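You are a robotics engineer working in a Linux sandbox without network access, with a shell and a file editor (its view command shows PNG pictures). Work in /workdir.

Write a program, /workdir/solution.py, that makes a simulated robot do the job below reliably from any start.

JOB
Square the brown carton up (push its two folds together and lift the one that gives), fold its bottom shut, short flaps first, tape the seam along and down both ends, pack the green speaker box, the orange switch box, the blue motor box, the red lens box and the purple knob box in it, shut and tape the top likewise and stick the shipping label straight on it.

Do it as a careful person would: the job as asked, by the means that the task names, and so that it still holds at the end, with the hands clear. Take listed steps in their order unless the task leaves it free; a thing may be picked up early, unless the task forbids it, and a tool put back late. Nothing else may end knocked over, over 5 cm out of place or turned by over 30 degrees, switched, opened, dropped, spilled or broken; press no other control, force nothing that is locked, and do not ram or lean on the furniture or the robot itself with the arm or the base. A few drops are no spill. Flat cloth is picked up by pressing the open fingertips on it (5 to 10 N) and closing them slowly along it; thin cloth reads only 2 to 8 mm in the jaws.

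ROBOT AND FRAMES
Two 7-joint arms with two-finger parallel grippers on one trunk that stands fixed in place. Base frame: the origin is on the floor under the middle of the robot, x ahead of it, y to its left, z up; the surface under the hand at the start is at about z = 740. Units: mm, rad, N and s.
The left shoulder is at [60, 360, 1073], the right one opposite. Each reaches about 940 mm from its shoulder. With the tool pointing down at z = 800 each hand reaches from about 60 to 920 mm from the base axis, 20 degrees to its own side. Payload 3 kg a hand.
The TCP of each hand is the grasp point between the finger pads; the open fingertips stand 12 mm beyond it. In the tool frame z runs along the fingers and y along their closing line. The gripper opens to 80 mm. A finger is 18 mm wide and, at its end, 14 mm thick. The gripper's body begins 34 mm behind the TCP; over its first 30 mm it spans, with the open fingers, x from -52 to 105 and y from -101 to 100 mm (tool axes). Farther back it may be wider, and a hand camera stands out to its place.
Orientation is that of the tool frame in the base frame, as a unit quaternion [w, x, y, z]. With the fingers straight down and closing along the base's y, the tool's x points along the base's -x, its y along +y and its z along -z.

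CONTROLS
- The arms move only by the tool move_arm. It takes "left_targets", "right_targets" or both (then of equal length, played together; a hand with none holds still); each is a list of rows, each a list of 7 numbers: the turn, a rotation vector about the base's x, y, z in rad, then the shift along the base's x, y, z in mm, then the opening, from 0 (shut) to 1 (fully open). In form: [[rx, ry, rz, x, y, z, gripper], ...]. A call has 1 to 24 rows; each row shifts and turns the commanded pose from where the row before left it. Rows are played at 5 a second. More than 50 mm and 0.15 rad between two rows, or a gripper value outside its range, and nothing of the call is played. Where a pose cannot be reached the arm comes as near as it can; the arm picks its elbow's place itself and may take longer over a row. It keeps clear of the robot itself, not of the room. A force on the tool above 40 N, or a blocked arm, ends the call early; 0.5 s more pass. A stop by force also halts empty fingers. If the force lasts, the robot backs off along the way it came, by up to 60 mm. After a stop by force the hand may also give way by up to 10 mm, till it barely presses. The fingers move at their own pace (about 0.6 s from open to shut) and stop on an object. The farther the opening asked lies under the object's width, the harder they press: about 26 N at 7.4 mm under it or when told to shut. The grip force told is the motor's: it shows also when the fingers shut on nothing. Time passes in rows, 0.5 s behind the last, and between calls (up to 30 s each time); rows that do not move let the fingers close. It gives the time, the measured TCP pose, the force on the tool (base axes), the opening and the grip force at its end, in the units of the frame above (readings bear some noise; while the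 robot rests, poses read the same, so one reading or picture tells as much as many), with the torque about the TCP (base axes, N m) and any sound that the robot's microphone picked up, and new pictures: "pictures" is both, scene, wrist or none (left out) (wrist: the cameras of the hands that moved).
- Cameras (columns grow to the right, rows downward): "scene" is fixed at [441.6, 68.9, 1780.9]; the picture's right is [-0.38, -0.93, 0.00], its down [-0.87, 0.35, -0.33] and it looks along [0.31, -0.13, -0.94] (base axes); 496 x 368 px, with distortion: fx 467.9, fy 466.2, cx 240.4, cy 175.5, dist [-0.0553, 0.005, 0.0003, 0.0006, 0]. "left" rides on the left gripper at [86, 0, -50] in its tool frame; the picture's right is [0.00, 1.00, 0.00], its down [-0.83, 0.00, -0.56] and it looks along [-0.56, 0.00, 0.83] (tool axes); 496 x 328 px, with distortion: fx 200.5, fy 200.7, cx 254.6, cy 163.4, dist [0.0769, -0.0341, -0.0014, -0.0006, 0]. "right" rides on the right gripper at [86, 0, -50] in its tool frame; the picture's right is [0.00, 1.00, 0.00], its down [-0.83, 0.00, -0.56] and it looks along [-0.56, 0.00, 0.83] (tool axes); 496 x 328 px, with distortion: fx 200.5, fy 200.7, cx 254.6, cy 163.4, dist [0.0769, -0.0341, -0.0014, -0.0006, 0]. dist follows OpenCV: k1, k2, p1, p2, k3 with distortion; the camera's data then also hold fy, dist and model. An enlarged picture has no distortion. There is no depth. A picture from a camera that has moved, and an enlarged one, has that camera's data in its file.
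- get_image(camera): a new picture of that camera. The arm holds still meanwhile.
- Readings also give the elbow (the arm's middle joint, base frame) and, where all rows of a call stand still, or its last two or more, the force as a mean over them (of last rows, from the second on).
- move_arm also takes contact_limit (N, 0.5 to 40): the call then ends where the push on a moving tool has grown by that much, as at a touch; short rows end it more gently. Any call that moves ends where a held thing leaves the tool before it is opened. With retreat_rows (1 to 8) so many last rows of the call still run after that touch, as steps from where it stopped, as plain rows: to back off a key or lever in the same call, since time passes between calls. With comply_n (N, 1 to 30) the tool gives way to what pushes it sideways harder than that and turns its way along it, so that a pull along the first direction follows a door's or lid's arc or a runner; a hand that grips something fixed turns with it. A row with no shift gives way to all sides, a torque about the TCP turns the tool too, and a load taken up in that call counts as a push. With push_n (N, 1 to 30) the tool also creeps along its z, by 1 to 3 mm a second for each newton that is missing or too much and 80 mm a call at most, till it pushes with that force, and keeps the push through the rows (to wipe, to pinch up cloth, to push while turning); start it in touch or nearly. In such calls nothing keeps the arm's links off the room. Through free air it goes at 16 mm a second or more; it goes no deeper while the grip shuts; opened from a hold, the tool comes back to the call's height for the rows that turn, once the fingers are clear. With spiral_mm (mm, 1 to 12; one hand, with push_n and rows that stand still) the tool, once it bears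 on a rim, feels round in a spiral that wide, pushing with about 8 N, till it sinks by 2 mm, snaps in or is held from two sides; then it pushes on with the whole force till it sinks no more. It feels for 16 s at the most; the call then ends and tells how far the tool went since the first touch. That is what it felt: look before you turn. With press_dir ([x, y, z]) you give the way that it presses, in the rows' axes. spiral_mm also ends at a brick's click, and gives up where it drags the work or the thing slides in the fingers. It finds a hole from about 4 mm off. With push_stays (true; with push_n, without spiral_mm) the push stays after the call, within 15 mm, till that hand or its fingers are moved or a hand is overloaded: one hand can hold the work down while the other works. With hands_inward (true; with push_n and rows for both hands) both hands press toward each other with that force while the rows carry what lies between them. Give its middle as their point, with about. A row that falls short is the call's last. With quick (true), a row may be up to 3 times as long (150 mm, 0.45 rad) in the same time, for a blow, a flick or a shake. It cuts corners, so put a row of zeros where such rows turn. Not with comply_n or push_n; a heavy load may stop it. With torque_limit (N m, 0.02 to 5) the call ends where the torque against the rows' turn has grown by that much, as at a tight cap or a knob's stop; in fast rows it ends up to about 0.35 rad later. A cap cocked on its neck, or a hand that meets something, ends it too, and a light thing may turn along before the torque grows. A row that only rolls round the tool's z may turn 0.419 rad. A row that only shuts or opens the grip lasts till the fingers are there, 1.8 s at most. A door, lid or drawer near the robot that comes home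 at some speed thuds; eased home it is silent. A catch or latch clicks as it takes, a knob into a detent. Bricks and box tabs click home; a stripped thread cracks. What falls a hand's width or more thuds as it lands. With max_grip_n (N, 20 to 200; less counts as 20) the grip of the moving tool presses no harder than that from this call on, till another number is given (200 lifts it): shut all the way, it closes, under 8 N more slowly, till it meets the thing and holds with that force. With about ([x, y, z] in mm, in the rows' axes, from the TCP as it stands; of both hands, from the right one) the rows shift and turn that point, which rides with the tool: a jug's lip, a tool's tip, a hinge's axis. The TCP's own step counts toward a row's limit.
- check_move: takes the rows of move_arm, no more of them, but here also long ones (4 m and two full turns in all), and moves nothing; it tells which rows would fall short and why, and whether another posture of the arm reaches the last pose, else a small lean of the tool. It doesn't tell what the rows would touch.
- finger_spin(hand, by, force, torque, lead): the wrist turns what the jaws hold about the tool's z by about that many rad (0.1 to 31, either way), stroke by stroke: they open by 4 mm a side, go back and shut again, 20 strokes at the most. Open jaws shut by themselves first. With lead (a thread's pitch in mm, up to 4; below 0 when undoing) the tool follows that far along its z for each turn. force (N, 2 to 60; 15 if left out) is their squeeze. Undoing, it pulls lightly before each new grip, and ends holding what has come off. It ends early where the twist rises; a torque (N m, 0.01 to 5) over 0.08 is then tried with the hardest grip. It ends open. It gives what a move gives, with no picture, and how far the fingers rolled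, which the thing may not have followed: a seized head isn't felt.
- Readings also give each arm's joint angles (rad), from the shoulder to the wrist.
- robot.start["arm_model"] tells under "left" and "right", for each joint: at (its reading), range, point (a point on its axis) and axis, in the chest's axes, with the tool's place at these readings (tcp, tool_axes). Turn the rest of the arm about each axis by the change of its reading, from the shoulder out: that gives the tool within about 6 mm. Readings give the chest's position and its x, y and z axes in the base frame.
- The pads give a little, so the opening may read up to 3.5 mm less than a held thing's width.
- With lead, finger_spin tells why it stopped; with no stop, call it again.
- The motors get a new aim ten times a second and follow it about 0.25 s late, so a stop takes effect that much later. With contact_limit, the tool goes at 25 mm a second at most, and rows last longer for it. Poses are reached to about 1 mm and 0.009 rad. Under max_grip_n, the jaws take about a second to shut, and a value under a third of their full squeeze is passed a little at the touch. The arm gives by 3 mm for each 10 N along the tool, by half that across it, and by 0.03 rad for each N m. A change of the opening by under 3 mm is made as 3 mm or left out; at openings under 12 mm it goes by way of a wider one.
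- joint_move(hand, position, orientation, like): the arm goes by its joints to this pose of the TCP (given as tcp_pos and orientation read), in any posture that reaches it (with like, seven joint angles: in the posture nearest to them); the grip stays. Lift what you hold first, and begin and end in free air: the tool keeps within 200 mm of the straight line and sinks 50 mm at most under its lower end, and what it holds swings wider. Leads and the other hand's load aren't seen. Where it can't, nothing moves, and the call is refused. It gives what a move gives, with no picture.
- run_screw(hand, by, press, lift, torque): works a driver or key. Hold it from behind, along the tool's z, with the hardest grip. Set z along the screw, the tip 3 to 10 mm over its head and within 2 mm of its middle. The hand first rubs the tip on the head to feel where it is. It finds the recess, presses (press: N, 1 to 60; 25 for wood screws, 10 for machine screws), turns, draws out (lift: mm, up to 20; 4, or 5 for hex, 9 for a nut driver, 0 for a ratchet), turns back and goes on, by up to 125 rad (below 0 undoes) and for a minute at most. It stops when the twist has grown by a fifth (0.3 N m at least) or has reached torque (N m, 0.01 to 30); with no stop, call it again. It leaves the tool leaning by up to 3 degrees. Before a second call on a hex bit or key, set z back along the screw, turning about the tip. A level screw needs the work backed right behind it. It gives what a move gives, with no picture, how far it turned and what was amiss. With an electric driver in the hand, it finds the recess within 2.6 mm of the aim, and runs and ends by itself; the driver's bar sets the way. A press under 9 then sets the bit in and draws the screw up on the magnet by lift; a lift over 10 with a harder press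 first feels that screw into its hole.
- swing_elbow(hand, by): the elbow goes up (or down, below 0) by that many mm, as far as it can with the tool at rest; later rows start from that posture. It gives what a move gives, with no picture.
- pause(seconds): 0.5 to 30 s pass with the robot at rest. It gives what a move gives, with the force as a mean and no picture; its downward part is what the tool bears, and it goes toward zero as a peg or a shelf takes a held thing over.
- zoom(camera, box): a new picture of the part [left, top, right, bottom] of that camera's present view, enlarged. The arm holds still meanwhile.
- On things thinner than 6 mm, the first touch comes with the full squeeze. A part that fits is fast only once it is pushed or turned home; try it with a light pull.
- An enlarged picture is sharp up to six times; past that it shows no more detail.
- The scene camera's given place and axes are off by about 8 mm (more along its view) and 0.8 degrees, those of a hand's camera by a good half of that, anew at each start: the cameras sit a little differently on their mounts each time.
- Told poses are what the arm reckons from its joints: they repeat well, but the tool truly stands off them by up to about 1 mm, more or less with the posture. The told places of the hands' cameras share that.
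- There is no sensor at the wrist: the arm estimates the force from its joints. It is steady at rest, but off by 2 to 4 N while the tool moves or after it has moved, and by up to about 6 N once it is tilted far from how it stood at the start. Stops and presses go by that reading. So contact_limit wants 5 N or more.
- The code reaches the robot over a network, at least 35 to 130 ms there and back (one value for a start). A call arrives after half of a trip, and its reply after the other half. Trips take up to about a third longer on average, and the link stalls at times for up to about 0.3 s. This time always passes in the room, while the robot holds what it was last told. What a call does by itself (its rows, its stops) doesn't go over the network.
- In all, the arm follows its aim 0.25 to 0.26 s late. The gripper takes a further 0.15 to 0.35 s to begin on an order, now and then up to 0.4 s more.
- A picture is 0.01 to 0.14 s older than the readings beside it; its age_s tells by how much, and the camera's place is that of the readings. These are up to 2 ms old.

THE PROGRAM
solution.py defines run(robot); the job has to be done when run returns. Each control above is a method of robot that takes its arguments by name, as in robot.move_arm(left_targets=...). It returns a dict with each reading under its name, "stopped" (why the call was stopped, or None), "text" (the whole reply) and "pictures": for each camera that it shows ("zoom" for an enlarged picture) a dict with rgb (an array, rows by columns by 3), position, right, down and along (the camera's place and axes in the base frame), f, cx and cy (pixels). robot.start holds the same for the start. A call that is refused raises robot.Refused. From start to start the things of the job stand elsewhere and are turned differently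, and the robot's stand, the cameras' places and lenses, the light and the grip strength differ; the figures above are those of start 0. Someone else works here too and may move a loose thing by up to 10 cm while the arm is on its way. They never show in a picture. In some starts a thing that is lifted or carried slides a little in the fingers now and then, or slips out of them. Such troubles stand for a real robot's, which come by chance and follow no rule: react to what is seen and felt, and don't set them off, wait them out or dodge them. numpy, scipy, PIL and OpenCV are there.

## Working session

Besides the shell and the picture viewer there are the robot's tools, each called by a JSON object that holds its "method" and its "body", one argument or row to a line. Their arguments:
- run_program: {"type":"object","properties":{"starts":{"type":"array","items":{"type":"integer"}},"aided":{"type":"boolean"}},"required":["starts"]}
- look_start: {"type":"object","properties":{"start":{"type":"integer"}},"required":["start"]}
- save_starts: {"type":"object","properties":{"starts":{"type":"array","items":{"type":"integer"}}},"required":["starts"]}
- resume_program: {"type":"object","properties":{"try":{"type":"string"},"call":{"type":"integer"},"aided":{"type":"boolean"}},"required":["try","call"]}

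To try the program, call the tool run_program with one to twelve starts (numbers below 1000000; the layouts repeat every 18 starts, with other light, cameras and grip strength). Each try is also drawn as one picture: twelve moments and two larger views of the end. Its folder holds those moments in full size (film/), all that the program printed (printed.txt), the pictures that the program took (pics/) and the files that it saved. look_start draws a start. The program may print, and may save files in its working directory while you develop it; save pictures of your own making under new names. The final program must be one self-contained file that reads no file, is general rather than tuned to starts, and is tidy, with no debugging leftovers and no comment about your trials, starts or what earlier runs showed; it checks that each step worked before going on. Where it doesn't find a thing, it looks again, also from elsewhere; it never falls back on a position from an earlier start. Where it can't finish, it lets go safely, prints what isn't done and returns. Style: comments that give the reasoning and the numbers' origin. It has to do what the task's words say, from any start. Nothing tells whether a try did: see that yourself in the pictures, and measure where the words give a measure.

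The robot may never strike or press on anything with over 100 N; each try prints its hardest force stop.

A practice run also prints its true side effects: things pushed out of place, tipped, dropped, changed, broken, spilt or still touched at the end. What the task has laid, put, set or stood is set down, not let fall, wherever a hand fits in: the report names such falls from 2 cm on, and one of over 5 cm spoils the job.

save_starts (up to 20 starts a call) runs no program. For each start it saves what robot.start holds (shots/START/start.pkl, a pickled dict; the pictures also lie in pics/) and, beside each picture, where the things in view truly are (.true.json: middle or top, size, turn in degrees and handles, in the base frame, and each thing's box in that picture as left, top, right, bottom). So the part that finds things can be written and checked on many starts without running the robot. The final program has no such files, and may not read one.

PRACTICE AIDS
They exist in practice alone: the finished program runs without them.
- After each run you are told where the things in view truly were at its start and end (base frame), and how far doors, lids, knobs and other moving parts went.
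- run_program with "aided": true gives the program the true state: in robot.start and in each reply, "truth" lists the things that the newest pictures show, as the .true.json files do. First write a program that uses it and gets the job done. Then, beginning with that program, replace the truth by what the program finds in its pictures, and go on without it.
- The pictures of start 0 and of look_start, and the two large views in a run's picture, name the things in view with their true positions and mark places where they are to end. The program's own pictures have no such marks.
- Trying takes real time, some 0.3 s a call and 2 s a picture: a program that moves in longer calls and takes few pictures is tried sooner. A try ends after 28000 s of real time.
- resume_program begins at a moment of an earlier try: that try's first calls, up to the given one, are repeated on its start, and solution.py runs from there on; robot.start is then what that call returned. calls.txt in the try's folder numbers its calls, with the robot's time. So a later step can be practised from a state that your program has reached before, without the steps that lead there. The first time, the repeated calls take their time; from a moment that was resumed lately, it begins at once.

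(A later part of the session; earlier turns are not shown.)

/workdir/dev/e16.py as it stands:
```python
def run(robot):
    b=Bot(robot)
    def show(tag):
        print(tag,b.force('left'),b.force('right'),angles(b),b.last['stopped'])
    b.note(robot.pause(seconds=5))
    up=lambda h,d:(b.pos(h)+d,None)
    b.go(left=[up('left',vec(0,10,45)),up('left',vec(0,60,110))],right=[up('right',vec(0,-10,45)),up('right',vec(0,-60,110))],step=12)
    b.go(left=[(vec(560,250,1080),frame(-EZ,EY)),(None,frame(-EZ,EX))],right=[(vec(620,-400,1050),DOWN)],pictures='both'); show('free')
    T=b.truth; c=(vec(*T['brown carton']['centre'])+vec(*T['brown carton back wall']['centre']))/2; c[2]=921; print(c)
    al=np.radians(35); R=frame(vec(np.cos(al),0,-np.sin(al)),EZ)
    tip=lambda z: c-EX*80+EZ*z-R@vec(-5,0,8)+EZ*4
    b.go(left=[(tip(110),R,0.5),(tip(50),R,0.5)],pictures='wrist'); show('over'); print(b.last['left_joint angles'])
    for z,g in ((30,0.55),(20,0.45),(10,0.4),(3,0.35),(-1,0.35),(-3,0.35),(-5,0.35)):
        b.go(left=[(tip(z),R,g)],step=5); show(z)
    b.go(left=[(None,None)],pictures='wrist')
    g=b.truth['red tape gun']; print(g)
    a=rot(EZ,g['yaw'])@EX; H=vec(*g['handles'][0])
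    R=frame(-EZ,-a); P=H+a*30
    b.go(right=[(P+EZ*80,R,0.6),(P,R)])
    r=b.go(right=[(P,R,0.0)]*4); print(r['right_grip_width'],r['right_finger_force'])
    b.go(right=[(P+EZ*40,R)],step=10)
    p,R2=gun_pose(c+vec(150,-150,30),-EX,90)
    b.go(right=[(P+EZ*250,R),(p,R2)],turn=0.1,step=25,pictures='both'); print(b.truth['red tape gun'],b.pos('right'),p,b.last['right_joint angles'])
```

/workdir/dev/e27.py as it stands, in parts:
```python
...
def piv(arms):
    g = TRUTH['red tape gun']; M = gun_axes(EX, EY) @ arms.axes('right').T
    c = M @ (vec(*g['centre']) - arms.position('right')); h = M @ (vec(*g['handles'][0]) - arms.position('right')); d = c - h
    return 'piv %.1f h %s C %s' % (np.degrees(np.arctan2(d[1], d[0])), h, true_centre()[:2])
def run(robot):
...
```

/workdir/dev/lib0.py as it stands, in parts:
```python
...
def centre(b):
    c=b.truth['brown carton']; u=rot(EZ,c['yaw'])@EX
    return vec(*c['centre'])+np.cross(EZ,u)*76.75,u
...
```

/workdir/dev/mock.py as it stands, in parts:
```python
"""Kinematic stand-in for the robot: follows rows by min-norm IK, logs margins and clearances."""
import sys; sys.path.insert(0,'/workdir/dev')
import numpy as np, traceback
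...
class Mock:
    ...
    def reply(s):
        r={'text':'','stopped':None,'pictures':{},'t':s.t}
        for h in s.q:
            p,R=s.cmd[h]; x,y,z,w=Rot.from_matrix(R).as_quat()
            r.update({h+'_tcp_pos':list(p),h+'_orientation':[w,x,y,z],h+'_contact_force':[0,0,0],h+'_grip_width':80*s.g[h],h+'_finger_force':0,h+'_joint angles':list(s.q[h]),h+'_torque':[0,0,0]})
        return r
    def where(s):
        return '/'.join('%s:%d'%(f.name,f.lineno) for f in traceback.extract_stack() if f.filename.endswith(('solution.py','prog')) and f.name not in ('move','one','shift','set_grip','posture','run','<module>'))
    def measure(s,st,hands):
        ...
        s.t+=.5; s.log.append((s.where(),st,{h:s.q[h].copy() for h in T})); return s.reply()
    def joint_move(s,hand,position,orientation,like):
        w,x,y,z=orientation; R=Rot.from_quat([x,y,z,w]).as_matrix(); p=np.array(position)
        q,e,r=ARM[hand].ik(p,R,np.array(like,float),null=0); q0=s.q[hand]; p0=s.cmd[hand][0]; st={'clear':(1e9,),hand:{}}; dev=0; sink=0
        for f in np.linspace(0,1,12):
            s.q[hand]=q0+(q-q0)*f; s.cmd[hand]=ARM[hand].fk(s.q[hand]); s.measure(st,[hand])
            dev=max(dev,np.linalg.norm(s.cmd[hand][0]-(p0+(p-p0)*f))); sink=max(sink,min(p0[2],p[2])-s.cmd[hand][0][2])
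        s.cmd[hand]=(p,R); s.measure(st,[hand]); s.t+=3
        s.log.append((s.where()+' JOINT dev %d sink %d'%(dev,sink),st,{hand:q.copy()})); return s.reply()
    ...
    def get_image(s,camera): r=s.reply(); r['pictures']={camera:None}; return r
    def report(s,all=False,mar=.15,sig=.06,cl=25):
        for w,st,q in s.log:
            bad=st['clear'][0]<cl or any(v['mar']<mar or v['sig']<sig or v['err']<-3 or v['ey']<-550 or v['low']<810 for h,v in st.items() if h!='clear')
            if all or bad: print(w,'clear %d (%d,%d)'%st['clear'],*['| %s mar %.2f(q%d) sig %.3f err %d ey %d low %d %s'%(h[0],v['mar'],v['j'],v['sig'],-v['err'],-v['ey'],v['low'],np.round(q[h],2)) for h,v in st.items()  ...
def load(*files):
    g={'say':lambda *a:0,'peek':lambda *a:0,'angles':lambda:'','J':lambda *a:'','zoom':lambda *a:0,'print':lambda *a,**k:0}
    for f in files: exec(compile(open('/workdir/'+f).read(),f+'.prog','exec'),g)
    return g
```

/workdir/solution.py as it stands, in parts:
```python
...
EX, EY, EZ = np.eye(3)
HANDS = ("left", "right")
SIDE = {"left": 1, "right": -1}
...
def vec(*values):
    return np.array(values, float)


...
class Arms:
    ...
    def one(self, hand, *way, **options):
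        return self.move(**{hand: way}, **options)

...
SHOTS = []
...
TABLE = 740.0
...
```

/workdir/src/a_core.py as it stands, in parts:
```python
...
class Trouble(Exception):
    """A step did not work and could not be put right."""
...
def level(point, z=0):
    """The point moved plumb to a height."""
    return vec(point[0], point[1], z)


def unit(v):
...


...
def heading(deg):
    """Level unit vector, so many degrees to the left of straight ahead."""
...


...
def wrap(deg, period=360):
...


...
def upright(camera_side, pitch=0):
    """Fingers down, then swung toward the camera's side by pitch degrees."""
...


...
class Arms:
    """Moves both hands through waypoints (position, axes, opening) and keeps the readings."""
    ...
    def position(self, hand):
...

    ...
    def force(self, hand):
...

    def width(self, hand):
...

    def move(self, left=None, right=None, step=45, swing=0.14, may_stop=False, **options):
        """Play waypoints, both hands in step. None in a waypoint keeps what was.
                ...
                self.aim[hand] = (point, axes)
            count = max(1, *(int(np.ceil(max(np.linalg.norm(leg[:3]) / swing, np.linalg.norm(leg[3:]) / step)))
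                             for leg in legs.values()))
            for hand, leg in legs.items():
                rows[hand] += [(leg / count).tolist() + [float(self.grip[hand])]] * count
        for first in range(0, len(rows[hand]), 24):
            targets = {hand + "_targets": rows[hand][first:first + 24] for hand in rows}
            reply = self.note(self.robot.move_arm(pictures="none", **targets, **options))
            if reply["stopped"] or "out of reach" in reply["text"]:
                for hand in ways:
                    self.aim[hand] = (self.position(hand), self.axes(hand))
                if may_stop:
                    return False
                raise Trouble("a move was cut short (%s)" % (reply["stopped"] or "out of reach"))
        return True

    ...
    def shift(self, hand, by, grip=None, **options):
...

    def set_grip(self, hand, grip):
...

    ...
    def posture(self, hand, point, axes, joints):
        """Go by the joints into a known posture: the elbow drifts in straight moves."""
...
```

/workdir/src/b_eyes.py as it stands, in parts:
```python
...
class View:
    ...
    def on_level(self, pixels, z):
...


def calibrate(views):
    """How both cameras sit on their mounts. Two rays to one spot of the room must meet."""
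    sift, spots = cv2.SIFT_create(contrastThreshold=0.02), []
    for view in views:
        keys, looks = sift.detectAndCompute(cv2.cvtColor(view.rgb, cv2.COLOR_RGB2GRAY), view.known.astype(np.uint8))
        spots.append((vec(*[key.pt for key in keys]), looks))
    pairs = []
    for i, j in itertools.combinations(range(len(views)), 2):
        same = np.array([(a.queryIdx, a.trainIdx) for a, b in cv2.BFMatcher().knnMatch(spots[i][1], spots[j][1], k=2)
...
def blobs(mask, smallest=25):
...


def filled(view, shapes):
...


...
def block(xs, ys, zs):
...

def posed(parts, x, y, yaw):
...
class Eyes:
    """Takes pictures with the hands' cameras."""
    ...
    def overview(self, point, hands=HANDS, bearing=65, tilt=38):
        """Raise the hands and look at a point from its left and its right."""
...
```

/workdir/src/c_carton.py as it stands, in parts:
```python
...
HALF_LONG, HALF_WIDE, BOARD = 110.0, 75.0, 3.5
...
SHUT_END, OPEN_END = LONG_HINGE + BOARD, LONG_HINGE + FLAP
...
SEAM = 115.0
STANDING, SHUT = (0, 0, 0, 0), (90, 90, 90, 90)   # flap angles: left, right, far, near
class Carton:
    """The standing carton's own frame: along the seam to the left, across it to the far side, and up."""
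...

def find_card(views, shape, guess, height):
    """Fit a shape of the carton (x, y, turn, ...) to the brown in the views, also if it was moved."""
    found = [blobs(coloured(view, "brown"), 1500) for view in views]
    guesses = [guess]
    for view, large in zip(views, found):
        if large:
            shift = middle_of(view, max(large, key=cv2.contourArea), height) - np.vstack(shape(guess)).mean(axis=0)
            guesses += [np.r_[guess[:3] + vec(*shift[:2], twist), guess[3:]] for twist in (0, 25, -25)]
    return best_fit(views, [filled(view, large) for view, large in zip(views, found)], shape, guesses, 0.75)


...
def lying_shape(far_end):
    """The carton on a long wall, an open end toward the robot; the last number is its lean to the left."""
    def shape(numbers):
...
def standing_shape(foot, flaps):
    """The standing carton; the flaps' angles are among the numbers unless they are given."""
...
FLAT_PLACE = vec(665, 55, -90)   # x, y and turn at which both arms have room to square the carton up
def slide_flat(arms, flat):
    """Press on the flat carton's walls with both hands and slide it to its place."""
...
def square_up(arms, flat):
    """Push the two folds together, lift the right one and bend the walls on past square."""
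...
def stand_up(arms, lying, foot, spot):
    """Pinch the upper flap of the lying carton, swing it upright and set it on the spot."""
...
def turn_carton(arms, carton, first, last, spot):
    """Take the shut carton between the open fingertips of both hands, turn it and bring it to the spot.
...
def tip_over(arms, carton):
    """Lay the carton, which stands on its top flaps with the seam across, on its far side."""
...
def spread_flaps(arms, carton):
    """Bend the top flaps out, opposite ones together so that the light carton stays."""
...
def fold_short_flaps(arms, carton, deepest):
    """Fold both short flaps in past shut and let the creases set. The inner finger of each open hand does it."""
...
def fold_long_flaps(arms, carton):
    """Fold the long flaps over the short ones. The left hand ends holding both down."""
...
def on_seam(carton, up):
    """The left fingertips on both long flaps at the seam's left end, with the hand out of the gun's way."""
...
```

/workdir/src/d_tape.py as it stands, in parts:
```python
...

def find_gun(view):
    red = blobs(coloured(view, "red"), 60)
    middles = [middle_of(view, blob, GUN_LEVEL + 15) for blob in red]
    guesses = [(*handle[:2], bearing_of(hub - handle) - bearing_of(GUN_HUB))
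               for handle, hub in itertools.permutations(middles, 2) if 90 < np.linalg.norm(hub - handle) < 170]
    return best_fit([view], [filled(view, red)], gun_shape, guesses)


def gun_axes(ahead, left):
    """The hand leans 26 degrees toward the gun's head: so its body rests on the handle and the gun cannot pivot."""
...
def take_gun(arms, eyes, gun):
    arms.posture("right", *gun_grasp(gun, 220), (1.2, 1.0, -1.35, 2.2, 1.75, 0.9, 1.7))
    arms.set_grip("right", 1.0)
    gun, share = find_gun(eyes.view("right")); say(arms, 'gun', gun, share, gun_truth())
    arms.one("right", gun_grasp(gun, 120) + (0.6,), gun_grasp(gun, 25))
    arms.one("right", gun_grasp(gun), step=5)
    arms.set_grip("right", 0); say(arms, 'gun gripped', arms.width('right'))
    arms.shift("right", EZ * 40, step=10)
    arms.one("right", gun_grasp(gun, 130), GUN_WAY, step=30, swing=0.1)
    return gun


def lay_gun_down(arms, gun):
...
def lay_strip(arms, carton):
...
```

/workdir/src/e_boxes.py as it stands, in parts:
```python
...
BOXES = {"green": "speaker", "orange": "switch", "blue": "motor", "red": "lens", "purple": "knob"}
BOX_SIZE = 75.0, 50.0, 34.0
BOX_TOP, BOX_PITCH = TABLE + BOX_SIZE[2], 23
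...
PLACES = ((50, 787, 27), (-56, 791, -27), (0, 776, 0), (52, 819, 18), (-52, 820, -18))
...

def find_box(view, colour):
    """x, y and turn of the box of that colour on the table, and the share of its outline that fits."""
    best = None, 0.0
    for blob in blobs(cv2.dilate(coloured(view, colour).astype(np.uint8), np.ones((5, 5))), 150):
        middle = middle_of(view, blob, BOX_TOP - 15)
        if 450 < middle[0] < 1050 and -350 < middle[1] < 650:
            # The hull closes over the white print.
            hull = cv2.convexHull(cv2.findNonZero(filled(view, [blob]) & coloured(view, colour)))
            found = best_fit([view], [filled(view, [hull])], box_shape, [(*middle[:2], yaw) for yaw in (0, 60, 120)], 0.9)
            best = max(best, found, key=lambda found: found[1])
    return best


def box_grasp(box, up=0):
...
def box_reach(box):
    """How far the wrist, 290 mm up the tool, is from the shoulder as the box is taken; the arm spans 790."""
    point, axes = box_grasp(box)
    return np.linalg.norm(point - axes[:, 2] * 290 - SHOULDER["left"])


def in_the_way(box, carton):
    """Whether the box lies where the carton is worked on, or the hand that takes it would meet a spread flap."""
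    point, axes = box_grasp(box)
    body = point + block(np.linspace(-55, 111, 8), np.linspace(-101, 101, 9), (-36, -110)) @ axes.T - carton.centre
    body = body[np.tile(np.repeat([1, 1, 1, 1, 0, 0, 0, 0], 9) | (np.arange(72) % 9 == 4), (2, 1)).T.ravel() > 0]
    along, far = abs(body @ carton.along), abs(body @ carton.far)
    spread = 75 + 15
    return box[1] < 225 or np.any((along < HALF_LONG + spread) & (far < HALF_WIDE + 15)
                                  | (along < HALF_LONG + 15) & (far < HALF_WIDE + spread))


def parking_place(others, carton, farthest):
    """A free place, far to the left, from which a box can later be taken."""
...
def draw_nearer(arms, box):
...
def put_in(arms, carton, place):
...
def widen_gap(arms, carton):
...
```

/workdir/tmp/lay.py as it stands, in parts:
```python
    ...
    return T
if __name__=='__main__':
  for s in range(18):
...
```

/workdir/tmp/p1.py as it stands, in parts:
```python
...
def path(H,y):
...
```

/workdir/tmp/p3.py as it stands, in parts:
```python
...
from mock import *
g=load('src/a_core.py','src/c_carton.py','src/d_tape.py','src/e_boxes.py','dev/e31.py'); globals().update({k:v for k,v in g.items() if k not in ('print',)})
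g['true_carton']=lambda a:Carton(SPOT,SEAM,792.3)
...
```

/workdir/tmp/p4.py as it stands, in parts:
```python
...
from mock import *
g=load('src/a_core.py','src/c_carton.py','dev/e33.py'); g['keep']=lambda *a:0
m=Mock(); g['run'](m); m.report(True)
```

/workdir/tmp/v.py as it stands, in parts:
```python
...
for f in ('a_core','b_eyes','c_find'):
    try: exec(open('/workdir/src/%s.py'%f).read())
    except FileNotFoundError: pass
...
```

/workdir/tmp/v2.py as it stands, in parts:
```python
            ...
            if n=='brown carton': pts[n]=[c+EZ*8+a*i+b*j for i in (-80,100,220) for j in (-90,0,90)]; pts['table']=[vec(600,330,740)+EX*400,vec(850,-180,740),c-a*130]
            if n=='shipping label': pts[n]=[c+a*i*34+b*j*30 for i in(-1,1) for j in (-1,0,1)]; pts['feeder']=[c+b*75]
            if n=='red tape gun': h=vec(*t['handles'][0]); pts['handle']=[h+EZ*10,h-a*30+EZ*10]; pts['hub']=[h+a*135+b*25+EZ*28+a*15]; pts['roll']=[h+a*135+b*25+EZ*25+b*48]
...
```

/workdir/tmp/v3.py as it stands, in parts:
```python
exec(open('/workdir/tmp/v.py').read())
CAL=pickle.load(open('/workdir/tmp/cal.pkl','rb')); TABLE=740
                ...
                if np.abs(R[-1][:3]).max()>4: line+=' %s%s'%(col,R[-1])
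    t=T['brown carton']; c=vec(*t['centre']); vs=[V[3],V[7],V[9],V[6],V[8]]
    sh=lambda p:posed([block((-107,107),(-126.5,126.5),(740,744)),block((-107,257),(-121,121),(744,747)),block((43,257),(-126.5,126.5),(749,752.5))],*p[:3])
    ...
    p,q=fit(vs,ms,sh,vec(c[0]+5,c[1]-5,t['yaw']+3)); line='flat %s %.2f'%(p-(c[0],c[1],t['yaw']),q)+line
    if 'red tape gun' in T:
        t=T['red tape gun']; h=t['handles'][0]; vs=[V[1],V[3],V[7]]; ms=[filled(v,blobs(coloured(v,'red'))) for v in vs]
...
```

```bash
cd /workdir; python3 - <<'EOF'
s=open('src/e_boxes.py').read()
a=s.index('    body = point + block(np.linspace(-55'); b=s.index('    along, far = abs(body')
s=s[:a]+'''    body = np.vstack([block((-20, 20), np.linspace(-101, 101, 9), (-36, -110)), block((-52, 111), (0,), (-50,))])
    body = point + body @ axes.T - carton.centre
'''+s[b:]
s=s.replace("290 mm up the tool","207 mm up the tool").replace("axes[:, 2] * 290","axes[:, 2] * 207")
open('src/e_boxes.py','w').write(s)
EOF
cat > src/g_job.py <<'EOF'


# ---------------------------------------------------------------- the job

class Job:
    """The steps of the job, and what is known of the things."""

    def __init__(self, robot):
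        self.arms = Arms(robot)
        self.eyes = Eyes(self.arms)
        self.boxes = {}
        self.spot = self.label = self.gun = self.flat = self.lying = self.carton = None

    def survey(self):
        views = self.eyes.survey()
        left, right = views[0::2], views[1::2]
        for colour in BOXES:
            self.boxes[colour], share = max((find_box(view, colour) for view in left[:2] + left[3:4]), key=lambda found: found[1])
        self.gun, share = max(map(find_gun, right[:2]), key=lambda found: found[1])
        self.flat, share = find_card([right[1], right[3], left[3]], flat_shape, vec(690, -40, -90), TABLE)
        self.label, share = max(map(find_label, right), key=lambda found: found[1])
        # The gun's roll swings out 180 mm beyond the carton's middle and must clear the label's near end.
        self.spot = vec(np.clip(self.label[0] - 235, 630, 660), -5, 0)
        check('survey', self)

    def take_box(self, colour):
        arms = self.arms
        for _ in range(4):
            box = self.boxes[colour]
            point, axes = box_grasp(box, 170)
            arms.one("left", (level(arms.aim["left"][0], max(arms.aim["left"][0][2], 950)), None, 1.0), (point, axes))
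            found, share = find_box(self.eyes.view("left"), colour)
            say(arms, colour, found, share, box_truth(colour))
            self.boxes[colour] = found
            if box_reach(found) > 780:
                draw_nearer(arms, found)
                self.boxes[colour] = found - np.r_[70 * unit(found[:2] - SHOULDER["left"][:2]), 0]
            elif np.linalg.norm((found - box)[:2]) < 25:
                arms.one("left", box_grasp(found, 50))
                if arms.one("left", box_grasp(found), step=10, contact_limit=10, may_stop=True):
                    arms.set_grip("left", 0)
                    if abs(arms.width("left") - BOX_SIZE[1]) < 6:
                        return
                    arms.set_grip("left", 1.0)
        raise Trouble("the %s box could not be taken" % colour)

    def clear_the_spot(self):
        arms, carton = self.arms, Carton(self.spot, SEAM, SHUT_END)
        farthest = max(350, *(box[1] for box in self.boxes.values()))
        arms.posture("left", vec(700, 300, 1000), upright(heading(60), BOX_PITCH), (0.1, 0.2, 0.1, 1.9, -0.4, 0.9, -1.5))
        for _ in range(10):
            moves = [(colour, parking_place([other for name, other in self.boxes.items() if name != colour], carton, farthest))
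                     for colour, box in sorted(self.boxes.items(), key=lambda item: -item[1][1])
                     if in_the_way(box, carton) or box_reach(box) > 780]
            if not moves:
                return
            colour, place = next((move for move in moves if move[1] is not None), (None, None))
            if colour is None:
                raise Trouble("no room for the boxes")
            self.take_box(colour)
            arms.shift("left", EZ * 50)
            arms.one("left", box_grasp(place, 50), box_grasp(place, 12))
            arms.one("left", box_grasp(place, 1), step=5)
            arms.set_grip("left", 0.85)
            arms.one("left", box_grasp(place, 170))
            self.boxes[colour] = place

    def see(self, shape, guess, height, hands=HANDS):
        for bearing, tilt in ((65, 38), (40, 30)):
            middle = np.vstack(shape(guess)).mean(axis=0)
            found, share = find_card(self.eyes.overview(middle, hands, bearing, tilt), shape, guess, height)
            say(self.arms, 'see', found, '%.2f' % share, angles())
            if share > 0.6:
                return found
        raise Trouble("the carton is not as it should be")

    def see_standing(self, foot, flaps, hands=HANDS):
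        guess = np.r_[self.carton.centre[:2], self.carton.seam, [] if flaps == SHUT else flaps]
        found = self.see(standing_shape(foot, SHUT if flaps == SHUT else None), guess, TABLE + foot, hands)
        self.carton = Carton(found, SEAM + wrap(found[2] - SEAM, 180), foot, SHUT if flaps == SHUT else tuple(found[3:]))

    def square(self):
        for _ in range(3):
            self.flat = self.see(flat_shape, self.flat, TABLE)
            if np.all(abs(self.flat - FLAT_PLACE) < (12, 12, 4)):
                break
            self.hands_down()
            slide_flat(self.arms, self.flat)
            self.flat = FLAT_PLACE
        self.hands_down()
        self.lying = square_up(self.arms, self.flat)

    def hands_down(self):
        for hand in HANDS:
            self.arms.posture(hand, vec(620, 220 * SIDE[hand], 1000), upright(-EX), (0.15, 0.1, 0.1, 2.1, 0, 1.0, 0.25))

    def stand(self, foot):
        self.lying = self.see(lying_shape(foot), self.lying, TABLE + HALF_WIDE)
        self.arms.one("right", (vec(600, -350, 1080), None))
        stand_up(self.arms, self.lying, foot, self.spot)
        self.carton = Carton(self.spot, SEAM, foot)
        self.see_standing(foot, STANDING)

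    def shut(self, deepest):
        fold_short_flaps(self.arms, self.carton, deepest)
        fold_long_flaps(self.arms, self.carton)

    def strip(self):
        arms = self.arms
        self.gun = take_gun(arms, self.eyes, self.gun)
        lay_strip(arms, self.carton)
        lay_gun_down(arms, self.gun)
        arms.one("left", on_seam(self.carton, 20), step=6)
        arms.one("left", on_seam(self.carton, 150))
        self.see_standing(self.carton.foot, SHUT)

    def turn_round(self):
        seam = self.carton.seam
        for first, last in ((seam, 50), (140, 50), (140, SEAM)):
            self.carton = turn_carton(self.arms, self.carton, first, last, self.spot)
        self.see_standing(self.carton.foot, SHUT)

    def hold(self):
        self.arms.one("left", on_seam(self.carton, 120), on_seam(self.carton, 15))
        self.arms.one("left", on_seam(self.carton, -3), step=8)

    def flip(self):
        self.carton = turn_carton(self.arms, self.carton, self.carton.seam, 90, self.spot)
        self.lying = tip_over(self.arms, self.carton)

    def spread(self):
        spread_flaps(self.arms, self.carton)
        self.see_standing(SHUT_END, (-62, -62, -62, -62))

    def pack(self):
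        self.arms.one("right", (vec(600, -350, 1080), None))
        for number, colour in enumerate(BOXES):
            self.take_box(colour)
            put_in(self.arms, self.carton, PLACES[number])
            if number < 2:
                widen_gap(self.arms, self.carton)
        self.see_standing(SHUT_END, self.carton.flaps)

    def steps(self):
        return [self.survey, self.clear_the_spot, self.square, lambda: self.stand(OPEN_END), lambda: self.shut(125),
                self.strip, self.turn_round, self.hold, self.strip, self.flip, lambda: self.stand(SHUT_END), self.spread,
                self.pack, lambda: self.shut(112), self.strip, self.turn_round, self.hold, self.strip]
EOF
cat > src/f_label.py <<'EOF'


# ---------------------------------------------------------------- the label

LABEL_LENGTH, LABEL_WIDTH, LABEL_LEVEL = 114.0, 76.0, TABLE + 75


def label_shape(numbers, z=LABEL_LEVEL):
    return posed([block((-LABEL_LENGTH / 2, LABEL_LENGTH / 2), (-LABEL_WIDTH / 2, LABEL_WIDTH / 2), (z,))], *numbers)


def find_label(view, z=LABEL_LEVEL):
    """The pale oblong of the label's size at that height: x, y and the bearing of its length."""
    paleness, best = cv2.GaussianBlur(view.rgb.min(axis=2), (3, 3), 0.7), (None, 0.0)
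    for threshold in range(70, 230, 15):
        for blob in blobs((paleness > threshold) & view.known, 250):
            hull = cv2.convexHull(blob)
            (x, y), sides, yaw = cv2.minAreaRect(view.on_level(hull[:, 0], z)[:, :2].astype(np.float32))
            if abs(max(sides) - LABEL_LENGTH) < 10 and abs(min(sides) - LABEL_WIDTH) < 8 and x < 1100 and -700 < y < 150:
                guess = vec(x, y, wrap(yaw + 90 * (sides[1] > sides[0]), 180))
                found, share = fit([view], [filled(view, [hull])], lambda numbers: label_shape(numbers, z), guess, (1,))
                # Of the thresholds that fit, the one that gives the truest size.
                share -= (abs(max(sides) - LABEL_LENGTH) + abs(min(sides) - LABEL_WIDTH)) / 100
                best = max(best, (found, share), key=lambda found: found[1])
    return best
EOF
cat > dev/dbg.py <<'EOF'


# ---- dev only
import pickle, os
np.set_printoptions(precision=1, suppress=True, linewidth=200)
TRUTH = {}; SHOTS = []; CALLS = [0]; VERBOSE = True
_note = Arms.note
def note(self, reply):
    CALLS[0] += 1
    for t in reply.get('truth') or []: TRUTH[t['name']] = t
    if 'out of reach' in reply['text'] or reply.get('stopped'):
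        print('   !', CALLS[0], (reply.get('stopped') or '')[:110], [l[l.find('row'):][:100] for l in reply['text'].split('\n') if 'out of reach' in l])
    return _note(self, reply)
Arms.note = note
_init = Arms.__init__
def init(self, robot):
    _init(self, robot)
    for t in robot.start.get('truth') or []: TRUTH[t['name']] = t
    for h in HANDS:
        if robot.start[h + '_finger_force'] > 5: self.grip[h] = 0.0
Arms.__init__ = init
def angles():
    out = []
    for n, t in TRUTH.items():
        if 'now' in t and ('wall' not in n or 'left' in n): out.append(''.join(w[0] for w in n.replace('brown carton ', '').replace('back', 'Back').split()) + '=%d' % t['now'])
    c = TRUTH.get('brown carton')
    return ' '.join(sorted(out)) + (' | %s %s yaw %s' % (true_centre(), vec(*c['centre'][:2]), c['yaw']) if c else '')
def true_centre():
    a, b = TRUTH.get('brown carton'), TRUTH.get('brown carton back wall')
    return (vec(*a['centre']) + vec(*b['centre'])) / 2 if a and b else None
def peek(arms, cam='scene'):
    return arms.note(arms.robot.get_image(camera=cam))['pictures'][cam]
def peeked(arms):
    if TRUTH and VERBOSE: peek(arms); return angles()
    return ''
def J(arms, h): return np.array2string(np.array(arms.reading[h + '_joint angles']), precision=2)
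def proj(pic, P):
    d = np.asarray(P, float) - pic['position']; z = d @ pic['along']; x = d @ pic['right'] / z; y = d @ pic['down'] / z
    k = pic.get('dist', np.zeros(5)); r2 = x * x + y * y; s = 1 + k[0] * r2 + k[1] * r2 * r2
    return np.stack([pic['f'] * x * s + pic['cx'], pic.get('fy', pic['f']) * y * s + pic['cy']], -1)
def zoom(arms, P, size, cam='scene'):
    pic = peek(arms, cam); c = proj(pic, P); H, W = pic['rgb'].shape[:2]
    hh = size * H / W; l = min(max(c[0] - size / 2, 0), W - size); t = min(max(c[1] - hh / 2, 0), H - hh)
    arms.note(arms.robot.zoom(camera=cam, box=[int(l), int(t), int(l + size), int(t + hh)]))
def say(arms, tag, *more):
    print(CALLS[0], tag, 'L', arms.force('left'), 'R', arms.force('right'), arms.sounds, *more); arms.sounds = ''
def piv(arms):
    if not TRUTH: return ''
    peek(arms, 'right'); g = TRUTH['red tape gun']; M = gun_axes(EX, EY) @ arms.axes('right').T
    c = M @ (vec(*g['centre']) - arms.position('right')); h = M @ (vec(*g['handles'][0]) - arms.position('right')); d = c - h
    return 'piv %.1f h %s' % (np.degrees(np.arctan2(d[1], d[0])) - 10.3, h)
def gun_truth():
    g = TRUTH.get('red tape gun'); return g and vec(*g['handles'][0][:2], g['yaw'])
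def box_truth(colour):
    for n, t in TRUTH.items():
        if n.startswith(colour) and n.endswith('box'): return vec(*t['centre'], t['yaw'], t['tilt'])
def check(tag, job):
    print(tag, 'label', job.label, TRUTH.get('shipping label', {}).get('centre'), 'gun', job.gun, gun_truth(), 'flat', job.flat, job.boxes)
_view = Eyes.view
def view(self, hand):
    v = _view(self, hand); SHOTS.append(dict(call=CALLS[0], view=dict(v.__dict__), truth=dict(TRUTH))); return v
Eyes.view = view
def drive(robot, first=0, last=99, state=None):
    job = Job(robot); states = {}
    if state:
        old = pickle.load(open('/workdir/runs/%s/states.pkl' % state, 'rb'))[first] if isinstance(state, str) else state
        for k, v in old.items():
            if k == 'errors': job.eyes.errors = v
            elif k == 'calls': CALLS[0] = v
            elif k == 'aim': job.arms.aim = v
            elif k == 'grip': job.arms.grip = v
            elif k == 'carton': job.carton = v and Carton(*v)
            else: setattr(job, k, v)
    try:
        for k, step in list(enumerate(job.steps()))[first:last]:
            c = job.carton
            states[k] = pickle.loads(pickle.dumps(dict({n: v for n, v in job.__dict__.items() if n not in ('arms', 'eyes')}, errors=job.eyes.errors, calls=CALLS[0],
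                aim=job.arms.aim, grip=job.arms.grip, carton=c and (c.centre, c.seam, c.foot, c.flaps))))
            print('== step', k, 'from call', CALLS[0]); step()
    finally:
        pickle.dump(states, open('states.pkl', 'wb')); pickle.dump(SHOTS, open('views.pkl', 'wb'))
    return job
EOF
cat > tmp/p5.py <<'EOF'
import sys; sys.path.insert(0,'/workdir/dev'); sys.path.insert(0,'/workdir/tmp')
from mock import *
import mock, lay
def setup(s=12,gun=None,spotx=None):
    g=load(*['src/%s.py'%f for f in ('a_core','b_eyes','c_carton','d_tape','e_boxes','f_label','g_job')])
    for n in ('peeked','piv','gun_truth','box_truth','check'): g[n]=lambda *a:''
    T=lay.load(s); vec=g['vec']; m=Mock(); job=g['Job'](m)
    g['Eyes'].view=lambda self,h:None; g['calibrate']=lambda v:None
    def survey():
        job.eyes.survey()
        job.boxes={n.split()[0]:vec(*t['centre'][:2],t['yaw']) for n,t in T.items() if n.endswith(' box')}
        job.gun=vec(*(gun or (585,-438,10))); job.flat=vec(*T['brown carton']['centre'][:2],T['brown carton']['yaw']); job.label=vec(*T['shipping label']['centre'][:2],T['shipping label']['yaw']+90)
        job.spot=vec(spotx or np.clip(job.label[0]-235,630,660),-5,0)
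    job.survey=survey
    g['find_box']=lambda v,c:(job.boxes[c],1); g['find_gun']=lambda v:(job.gun,1); g['find_card']=lambda v,sh,guess,h:(guess,1)
    job.arms.width=lambda h:48
    return g,m,job
if __name__=='__main__':
    g,m,job=setup(int(sys.argv[1]))
    for k,st in enumerate(job.steps()):
        n=len(m.log); st(); L=m.log; m.log=L[n:]; print('== step',k,len(m.log),'calls t',int(m.t)); m.report(cl=30); m.log=L
EOF
python3 - <<'EOF'
s=open('/workdir/dev/mock.py').read()
s=s.replace("f.name not in ('move'","f.name not in ('<lambda>','move'")
s=s.replace("print(w,'clear","print(w.split('/')[-1],'clear")
open('/workdir/dev/mock.py','w').write(s)
EOF
time python3 tmp/p5.py 12
```

```text
== step 0 7 calls t 12
== step 1 24 calls t 53
take_box:31 clear 271 (19,18) | l mar 0.05(q4) sig 0.005 err 54 ey 343 low 1010 [ 0.13  1.33 -0.31  0.16  0.01  1.91 -0.95]
draw_nearer:69 clear 275 (15,37) | l mar 0.00(q4) sig 0.002 err 279 ey 394 low 767 [ 0.08  1.73  0.07  0.1  -0.11  2.05 -3.25]
draw_nearer:70 clear 404 (15,37) | l mar 0.00(q2) sig 0.051 err 181 ey 356 low 768 [ 0.01  1.73  0.01  0.1  -0.02  1.99 -3.16]
draw_nearer:71 clear 434 (14,37) | l mar 0.00(q2) sig 0.051 err 172 ey 362 low 766 [-0.01  1.73  0.    0.1  -0.    2.38 -3.14]
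draw_nearer:72 clear 440 (14,37) | l mar 0.00(q2) sig 0.051 err 273 ey 417 low 766 [-0.14  1.73 -0.2   0.1   0.02  2.59 -3.07]
take_box:31 clear 224 (15,37) | l mar 0.00(q4) sig 0.005 err 453 ey 463 low 895 [ 2.86 -0.89  2.86  0.66  2.75 -0.58 -3.65]
take_box:39 clear 589 (0,2) | l mar 0.00(q1) sig 0.018 err 445 ey 470 low 1011 [ 2.86 -1.14  2.86  0.62  2.68 -0.58 -3.65]
take_box:40 clear 588 (9,35) | l mar 0.00(q1) sig 0.022 err 430 ey 471 low 906 [ 2.86 -1.56  2.86  0.1   2.78 -0.58 -3.65]
take_box:41 clear 589 (9,35) | l mar 0.00(q1) sig 0.050 err 433 ey 468 low 897 [ 2.86 -0.9   2.86  1.3   2.76 -0.58 -3.65]
clear_the_spot:61 clear 585 (9,36) | l mar 0.00(q1) sig 0.044 err 423 ey 471 low 976 [ 2.86 -1.02  2.86  0.82  2.84 -0.58 -3.65]
clear_the_spot:62 clear 589 (0,2) | l mar 0.00(q1) sig 0.044 err 937 ey 502 low 943 [ 2.86 -0.79  1.68  2.89  1.46  0.48 -3.16]
clear_the_spot:63 clear 589 (0,2) | l mar 0.00(q1) sig 0.119 err 429 ey 457 low 895 [ 2.86 -0.72  2.86  1.81  2.51 -0.39  1.18]
clear_the_spot:64 clear 589 (0,2) | l mar 0.00(q1) sig 0.116 err 434 ey 455 low 896 [ 2.86 -0.71  2.86  1.83  2.48 -0.39  1.21]
clear_the_spot:65 clear 589 (0,2) | l mar 0.00(q1) sig 0.127 err 408 ey 453 low 933 [ 2.86 -0.55  2.86  1.59  2.84 -0.58  0.68]
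take_box:31 clear 589 (0,2) | l mar 0.00(q1) sig 0.050 err 628 ey 445 low 1011 [ 2.86 -0.12  2.86  2.32  2.05 -0.39  1.99]
take_box:39 clear 291 (5,0) | l mar 0.00(q1) sig 0.126 err 743 ey 404 low 903 [ 2.86 -0.81 -2.68  1.75 -1.06  0.42 -2.11]
take_box:40 clear 286 (18,37) | l mar 0.00(q1) sig 0.151 err 0 ey 405 low 853 [ 2.86 -0.94 -2.66  1.67 -1.22  0.42 -2.01]
take_box:41 clear 297 (19,37) | l mar 0.00(q1) sig 0.151 err 0 ey 405 low 853 [ 2.86 -0.94 -2.66  1.67 -1.22  0.42 -2.01]
clear_the_spot:61 clear 283 (36,37) | l mar 0.03(q1) sig 0.157 err 0 ey 411 low 878 [ 2.81 -0.84 -2.59  1.74 -1.14  0.47 -2.08]
clear_the_spot:62 clear 312 (18,37) | l mar 0.08(q1) sig 0.120 err 0 ey 455 low 865 [ 2.73 -1.11 -2.67  1.3  -1.    0.58 -2.18]
clear_the_spot:63 clear 441 (19,37) | l mar 0.13(q1) sig 0.117 err 0 ey 452 low 854 [ 2.73 -1.13 -2.68  1.28 -1.    0.57 -2.17]
clear_the_spot:64 clear 442 (19,37) | l mar 0.13(q1) sig 0.117 err 0 ey 451 low 854 [ 2.73 -1.13 -2.68  1.28 -1.    0.57 -2.17]
== step 2 28 calls t 119
== step 3 15 calls t 148
== step 4 12 calls t 212
fold_long_flaps:277 clear 35 (35,22) | l mar 0.00(q7) sig 0.094 err 0 ey 509 low 1005 [-0.9   0.79  1.26  2.35 -0.59 -0.01 -3.65]
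fold_long_flaps:278 clear 48 (38,36) | l mar 0.00(q7) sig 0.151 err 0 ey 500 low 952 [-0.77  0.83  1.09  2.33 -0.65 -0.11 -3.65]
== step 5 62 calls t 294
strip:113 clear 361 (38,12) | l mar 0.00(q7) sig 0.151 err 0 ey 495 low 958 [-0.83  0.82  1.16  2.34 -0.64 -0.06 -3.63]
strip:114 clear 307 (35,9) | l mar 0.04(q7) sig 0.155 err 0 ey 524 low 1011 [-1.11  0.79  1.57  2.31 -0.57  0.22 -3.57]
overview:203 clear 317 (35,10) | l mar 0.08(q7) sig 0.160 err 0 ey 524 low 1011 [-1.11  0.79  1.57  2.31 -0.57  0.22 -3.57] | r mar 0.07(q7) sig 0.168 err 0 ey 150 low 1011 [ 1.41  0.84 -1.75  2.23  1.31  1.03  2.01]
overview:206 JOINT dev 166 sink 127 clear 313 (11,5) | l mar 0.08(q7) sig 0.126 err 0 ey 524 low 1011 [ 0.08 -0.06  0.31  1.89  0.07  1.26 -0.76]
overview:206 JOINT dev 203 sink 159 clear 183 (23,35) | r mar 0.07(q7) sig 0.145 err 0 ey 334 low 986 [ 0.07 -0.07  0.3   1.9   0.07  1.26 -0.78]
== step 6 19 calls t 330
== step 7 3 calls t 337
== step 8 62 calls t 419
overview:203 clear 290 (12,5) | l mar 0.63(q7) sig 0.177 err 0 ey 325 low 1011 [ 0.12 -0.01  0.32  2.22  1.26  0.54  1.44] | r mar 0.07(q7) sig 0.168 err 0 ey 150 low 1011 [ 1.41  0.84 -1.75  2.23  1.31  1.03  2.01]
overview:206 JOINT dev 203 sink 159 clear 183 (23,35) | r mar 0.07(q7) sig 0.145 err 0 ey 334 low 986 [ 0.07 -0.07  0.3   1.9   0.07  1.26 -0.78]
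== step 9 11 calls t 438
tip_over:206 clear 213 (37,37) | l mar 0.08(q5) sig 0.214 err 0 ey 296 low 814 [ 0.17  0.48  0.32  2.53 -2.79  1.49  1.38] | r mar 0.08(q5) sig 0.218 err 0 ey 289 low 814 [ 0.24  0.46  0.25  2.55 -2.79  1.48  1.42]
tip_over:207 clear 147 (37,37) | l mar 0.09(q5) sig 0.215 err 0 ey 294 low 814 [ 0.21  0.51  0.36  2.48 -2.72  1.48  1.34] | r mar 0.09(q5) sig 0.218 err 0 ey 287 low 814 [ 0.27  0.49  0.29  2.5  -2.72  1.47  1.38]
== step 10 15 calls t 468
== step 11 9 calls t 500
== step 12 57 calls t 594
== step 13 12 calls t 661
fold_long_flaps:277 clear 35 (35,22) | l mar 0.00(q7) sig 0.105 err 0 ey 494 low 933 [-0.73  0.85  1.03  2.32 -0.67 -0.14 -3.65]
fold_long_flaps:278 clear 48 (38,36) | l mar 0.00(q7) sig 0.142 err 0 ey 482 low 880 [-0.6   0.92  0.87  2.27 -0.72 -0.23 -3.65]
== step 14 62 calls t 744
strip:113 clear 384 (38,23) | l mar 0.01(q7) sig 0.142 err 0 ey 475 low 885 [-0.65  0.89  0.93  2.29 -0.72 -0.2  -3.63]
strip:114 clear 337 (35,10) | l mar 0.05(q7) sig 0.143 err 0 ey 513 low 944 [-0.97  0.81  1.35  2.33 -0.68  0.07 -3.55]
overview:203 clear 339 (35,10) | l mar 0.10(q7) sig 0.159 err 0 ey 524 low 1011 [-1.07  0.81  1.5   2.32 -0.64  0.18 -3.54] | r mar 0.06(q7) sig 0.164 err 0 ey 154 low 1011 [ 1.42  0.82 -1.75  2.23  1.29  1.02  2.01]
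overview:206 JOINT dev 154 sink 133 clear 311 (11,5) | l mar 0.11(q7) sig 0.129 err 0 ey 524 low 1011 [ 0.08 -0.03  0.31  2.03  0.06  1.09 -0.76]
overview:206 JOINT dev 196 sink 174 clear 183 (23,35) | r mar 0.06(q7) sig 0.143 err 0 ey 332 low 971 [ 0.07 -0.04  0.3   2.04  0.07  1.09 -0.78]
== step 15 19 calls t 780
== step 16 3 calls t 787
== step 17 62 calls t 869
overview:203 clear 296 (11,5) | l mar 0.71(q7) sig 0.166 err 0 ey 323 low 1011 [0.12 0.03 0.33 2.23 1.32 0.52 1.37] | r mar 0.06(q7) sig 0.164 err 0 ey 154 low 1011 [ 1.42  0.82 -1.75  2.23  1.29  1.02  2.01]
overview:206 JOINT dev 196 sink 174 clear 183 (23,35) | r mar 0.06(q7) sig 0.143 err 0 ey 332 low 971 [ 0.07 -0.04  0.3   2.04  0.07  1.09 -0.78]
real	0m6.912s
user	0m6.753s
sys	0m0.154s
```

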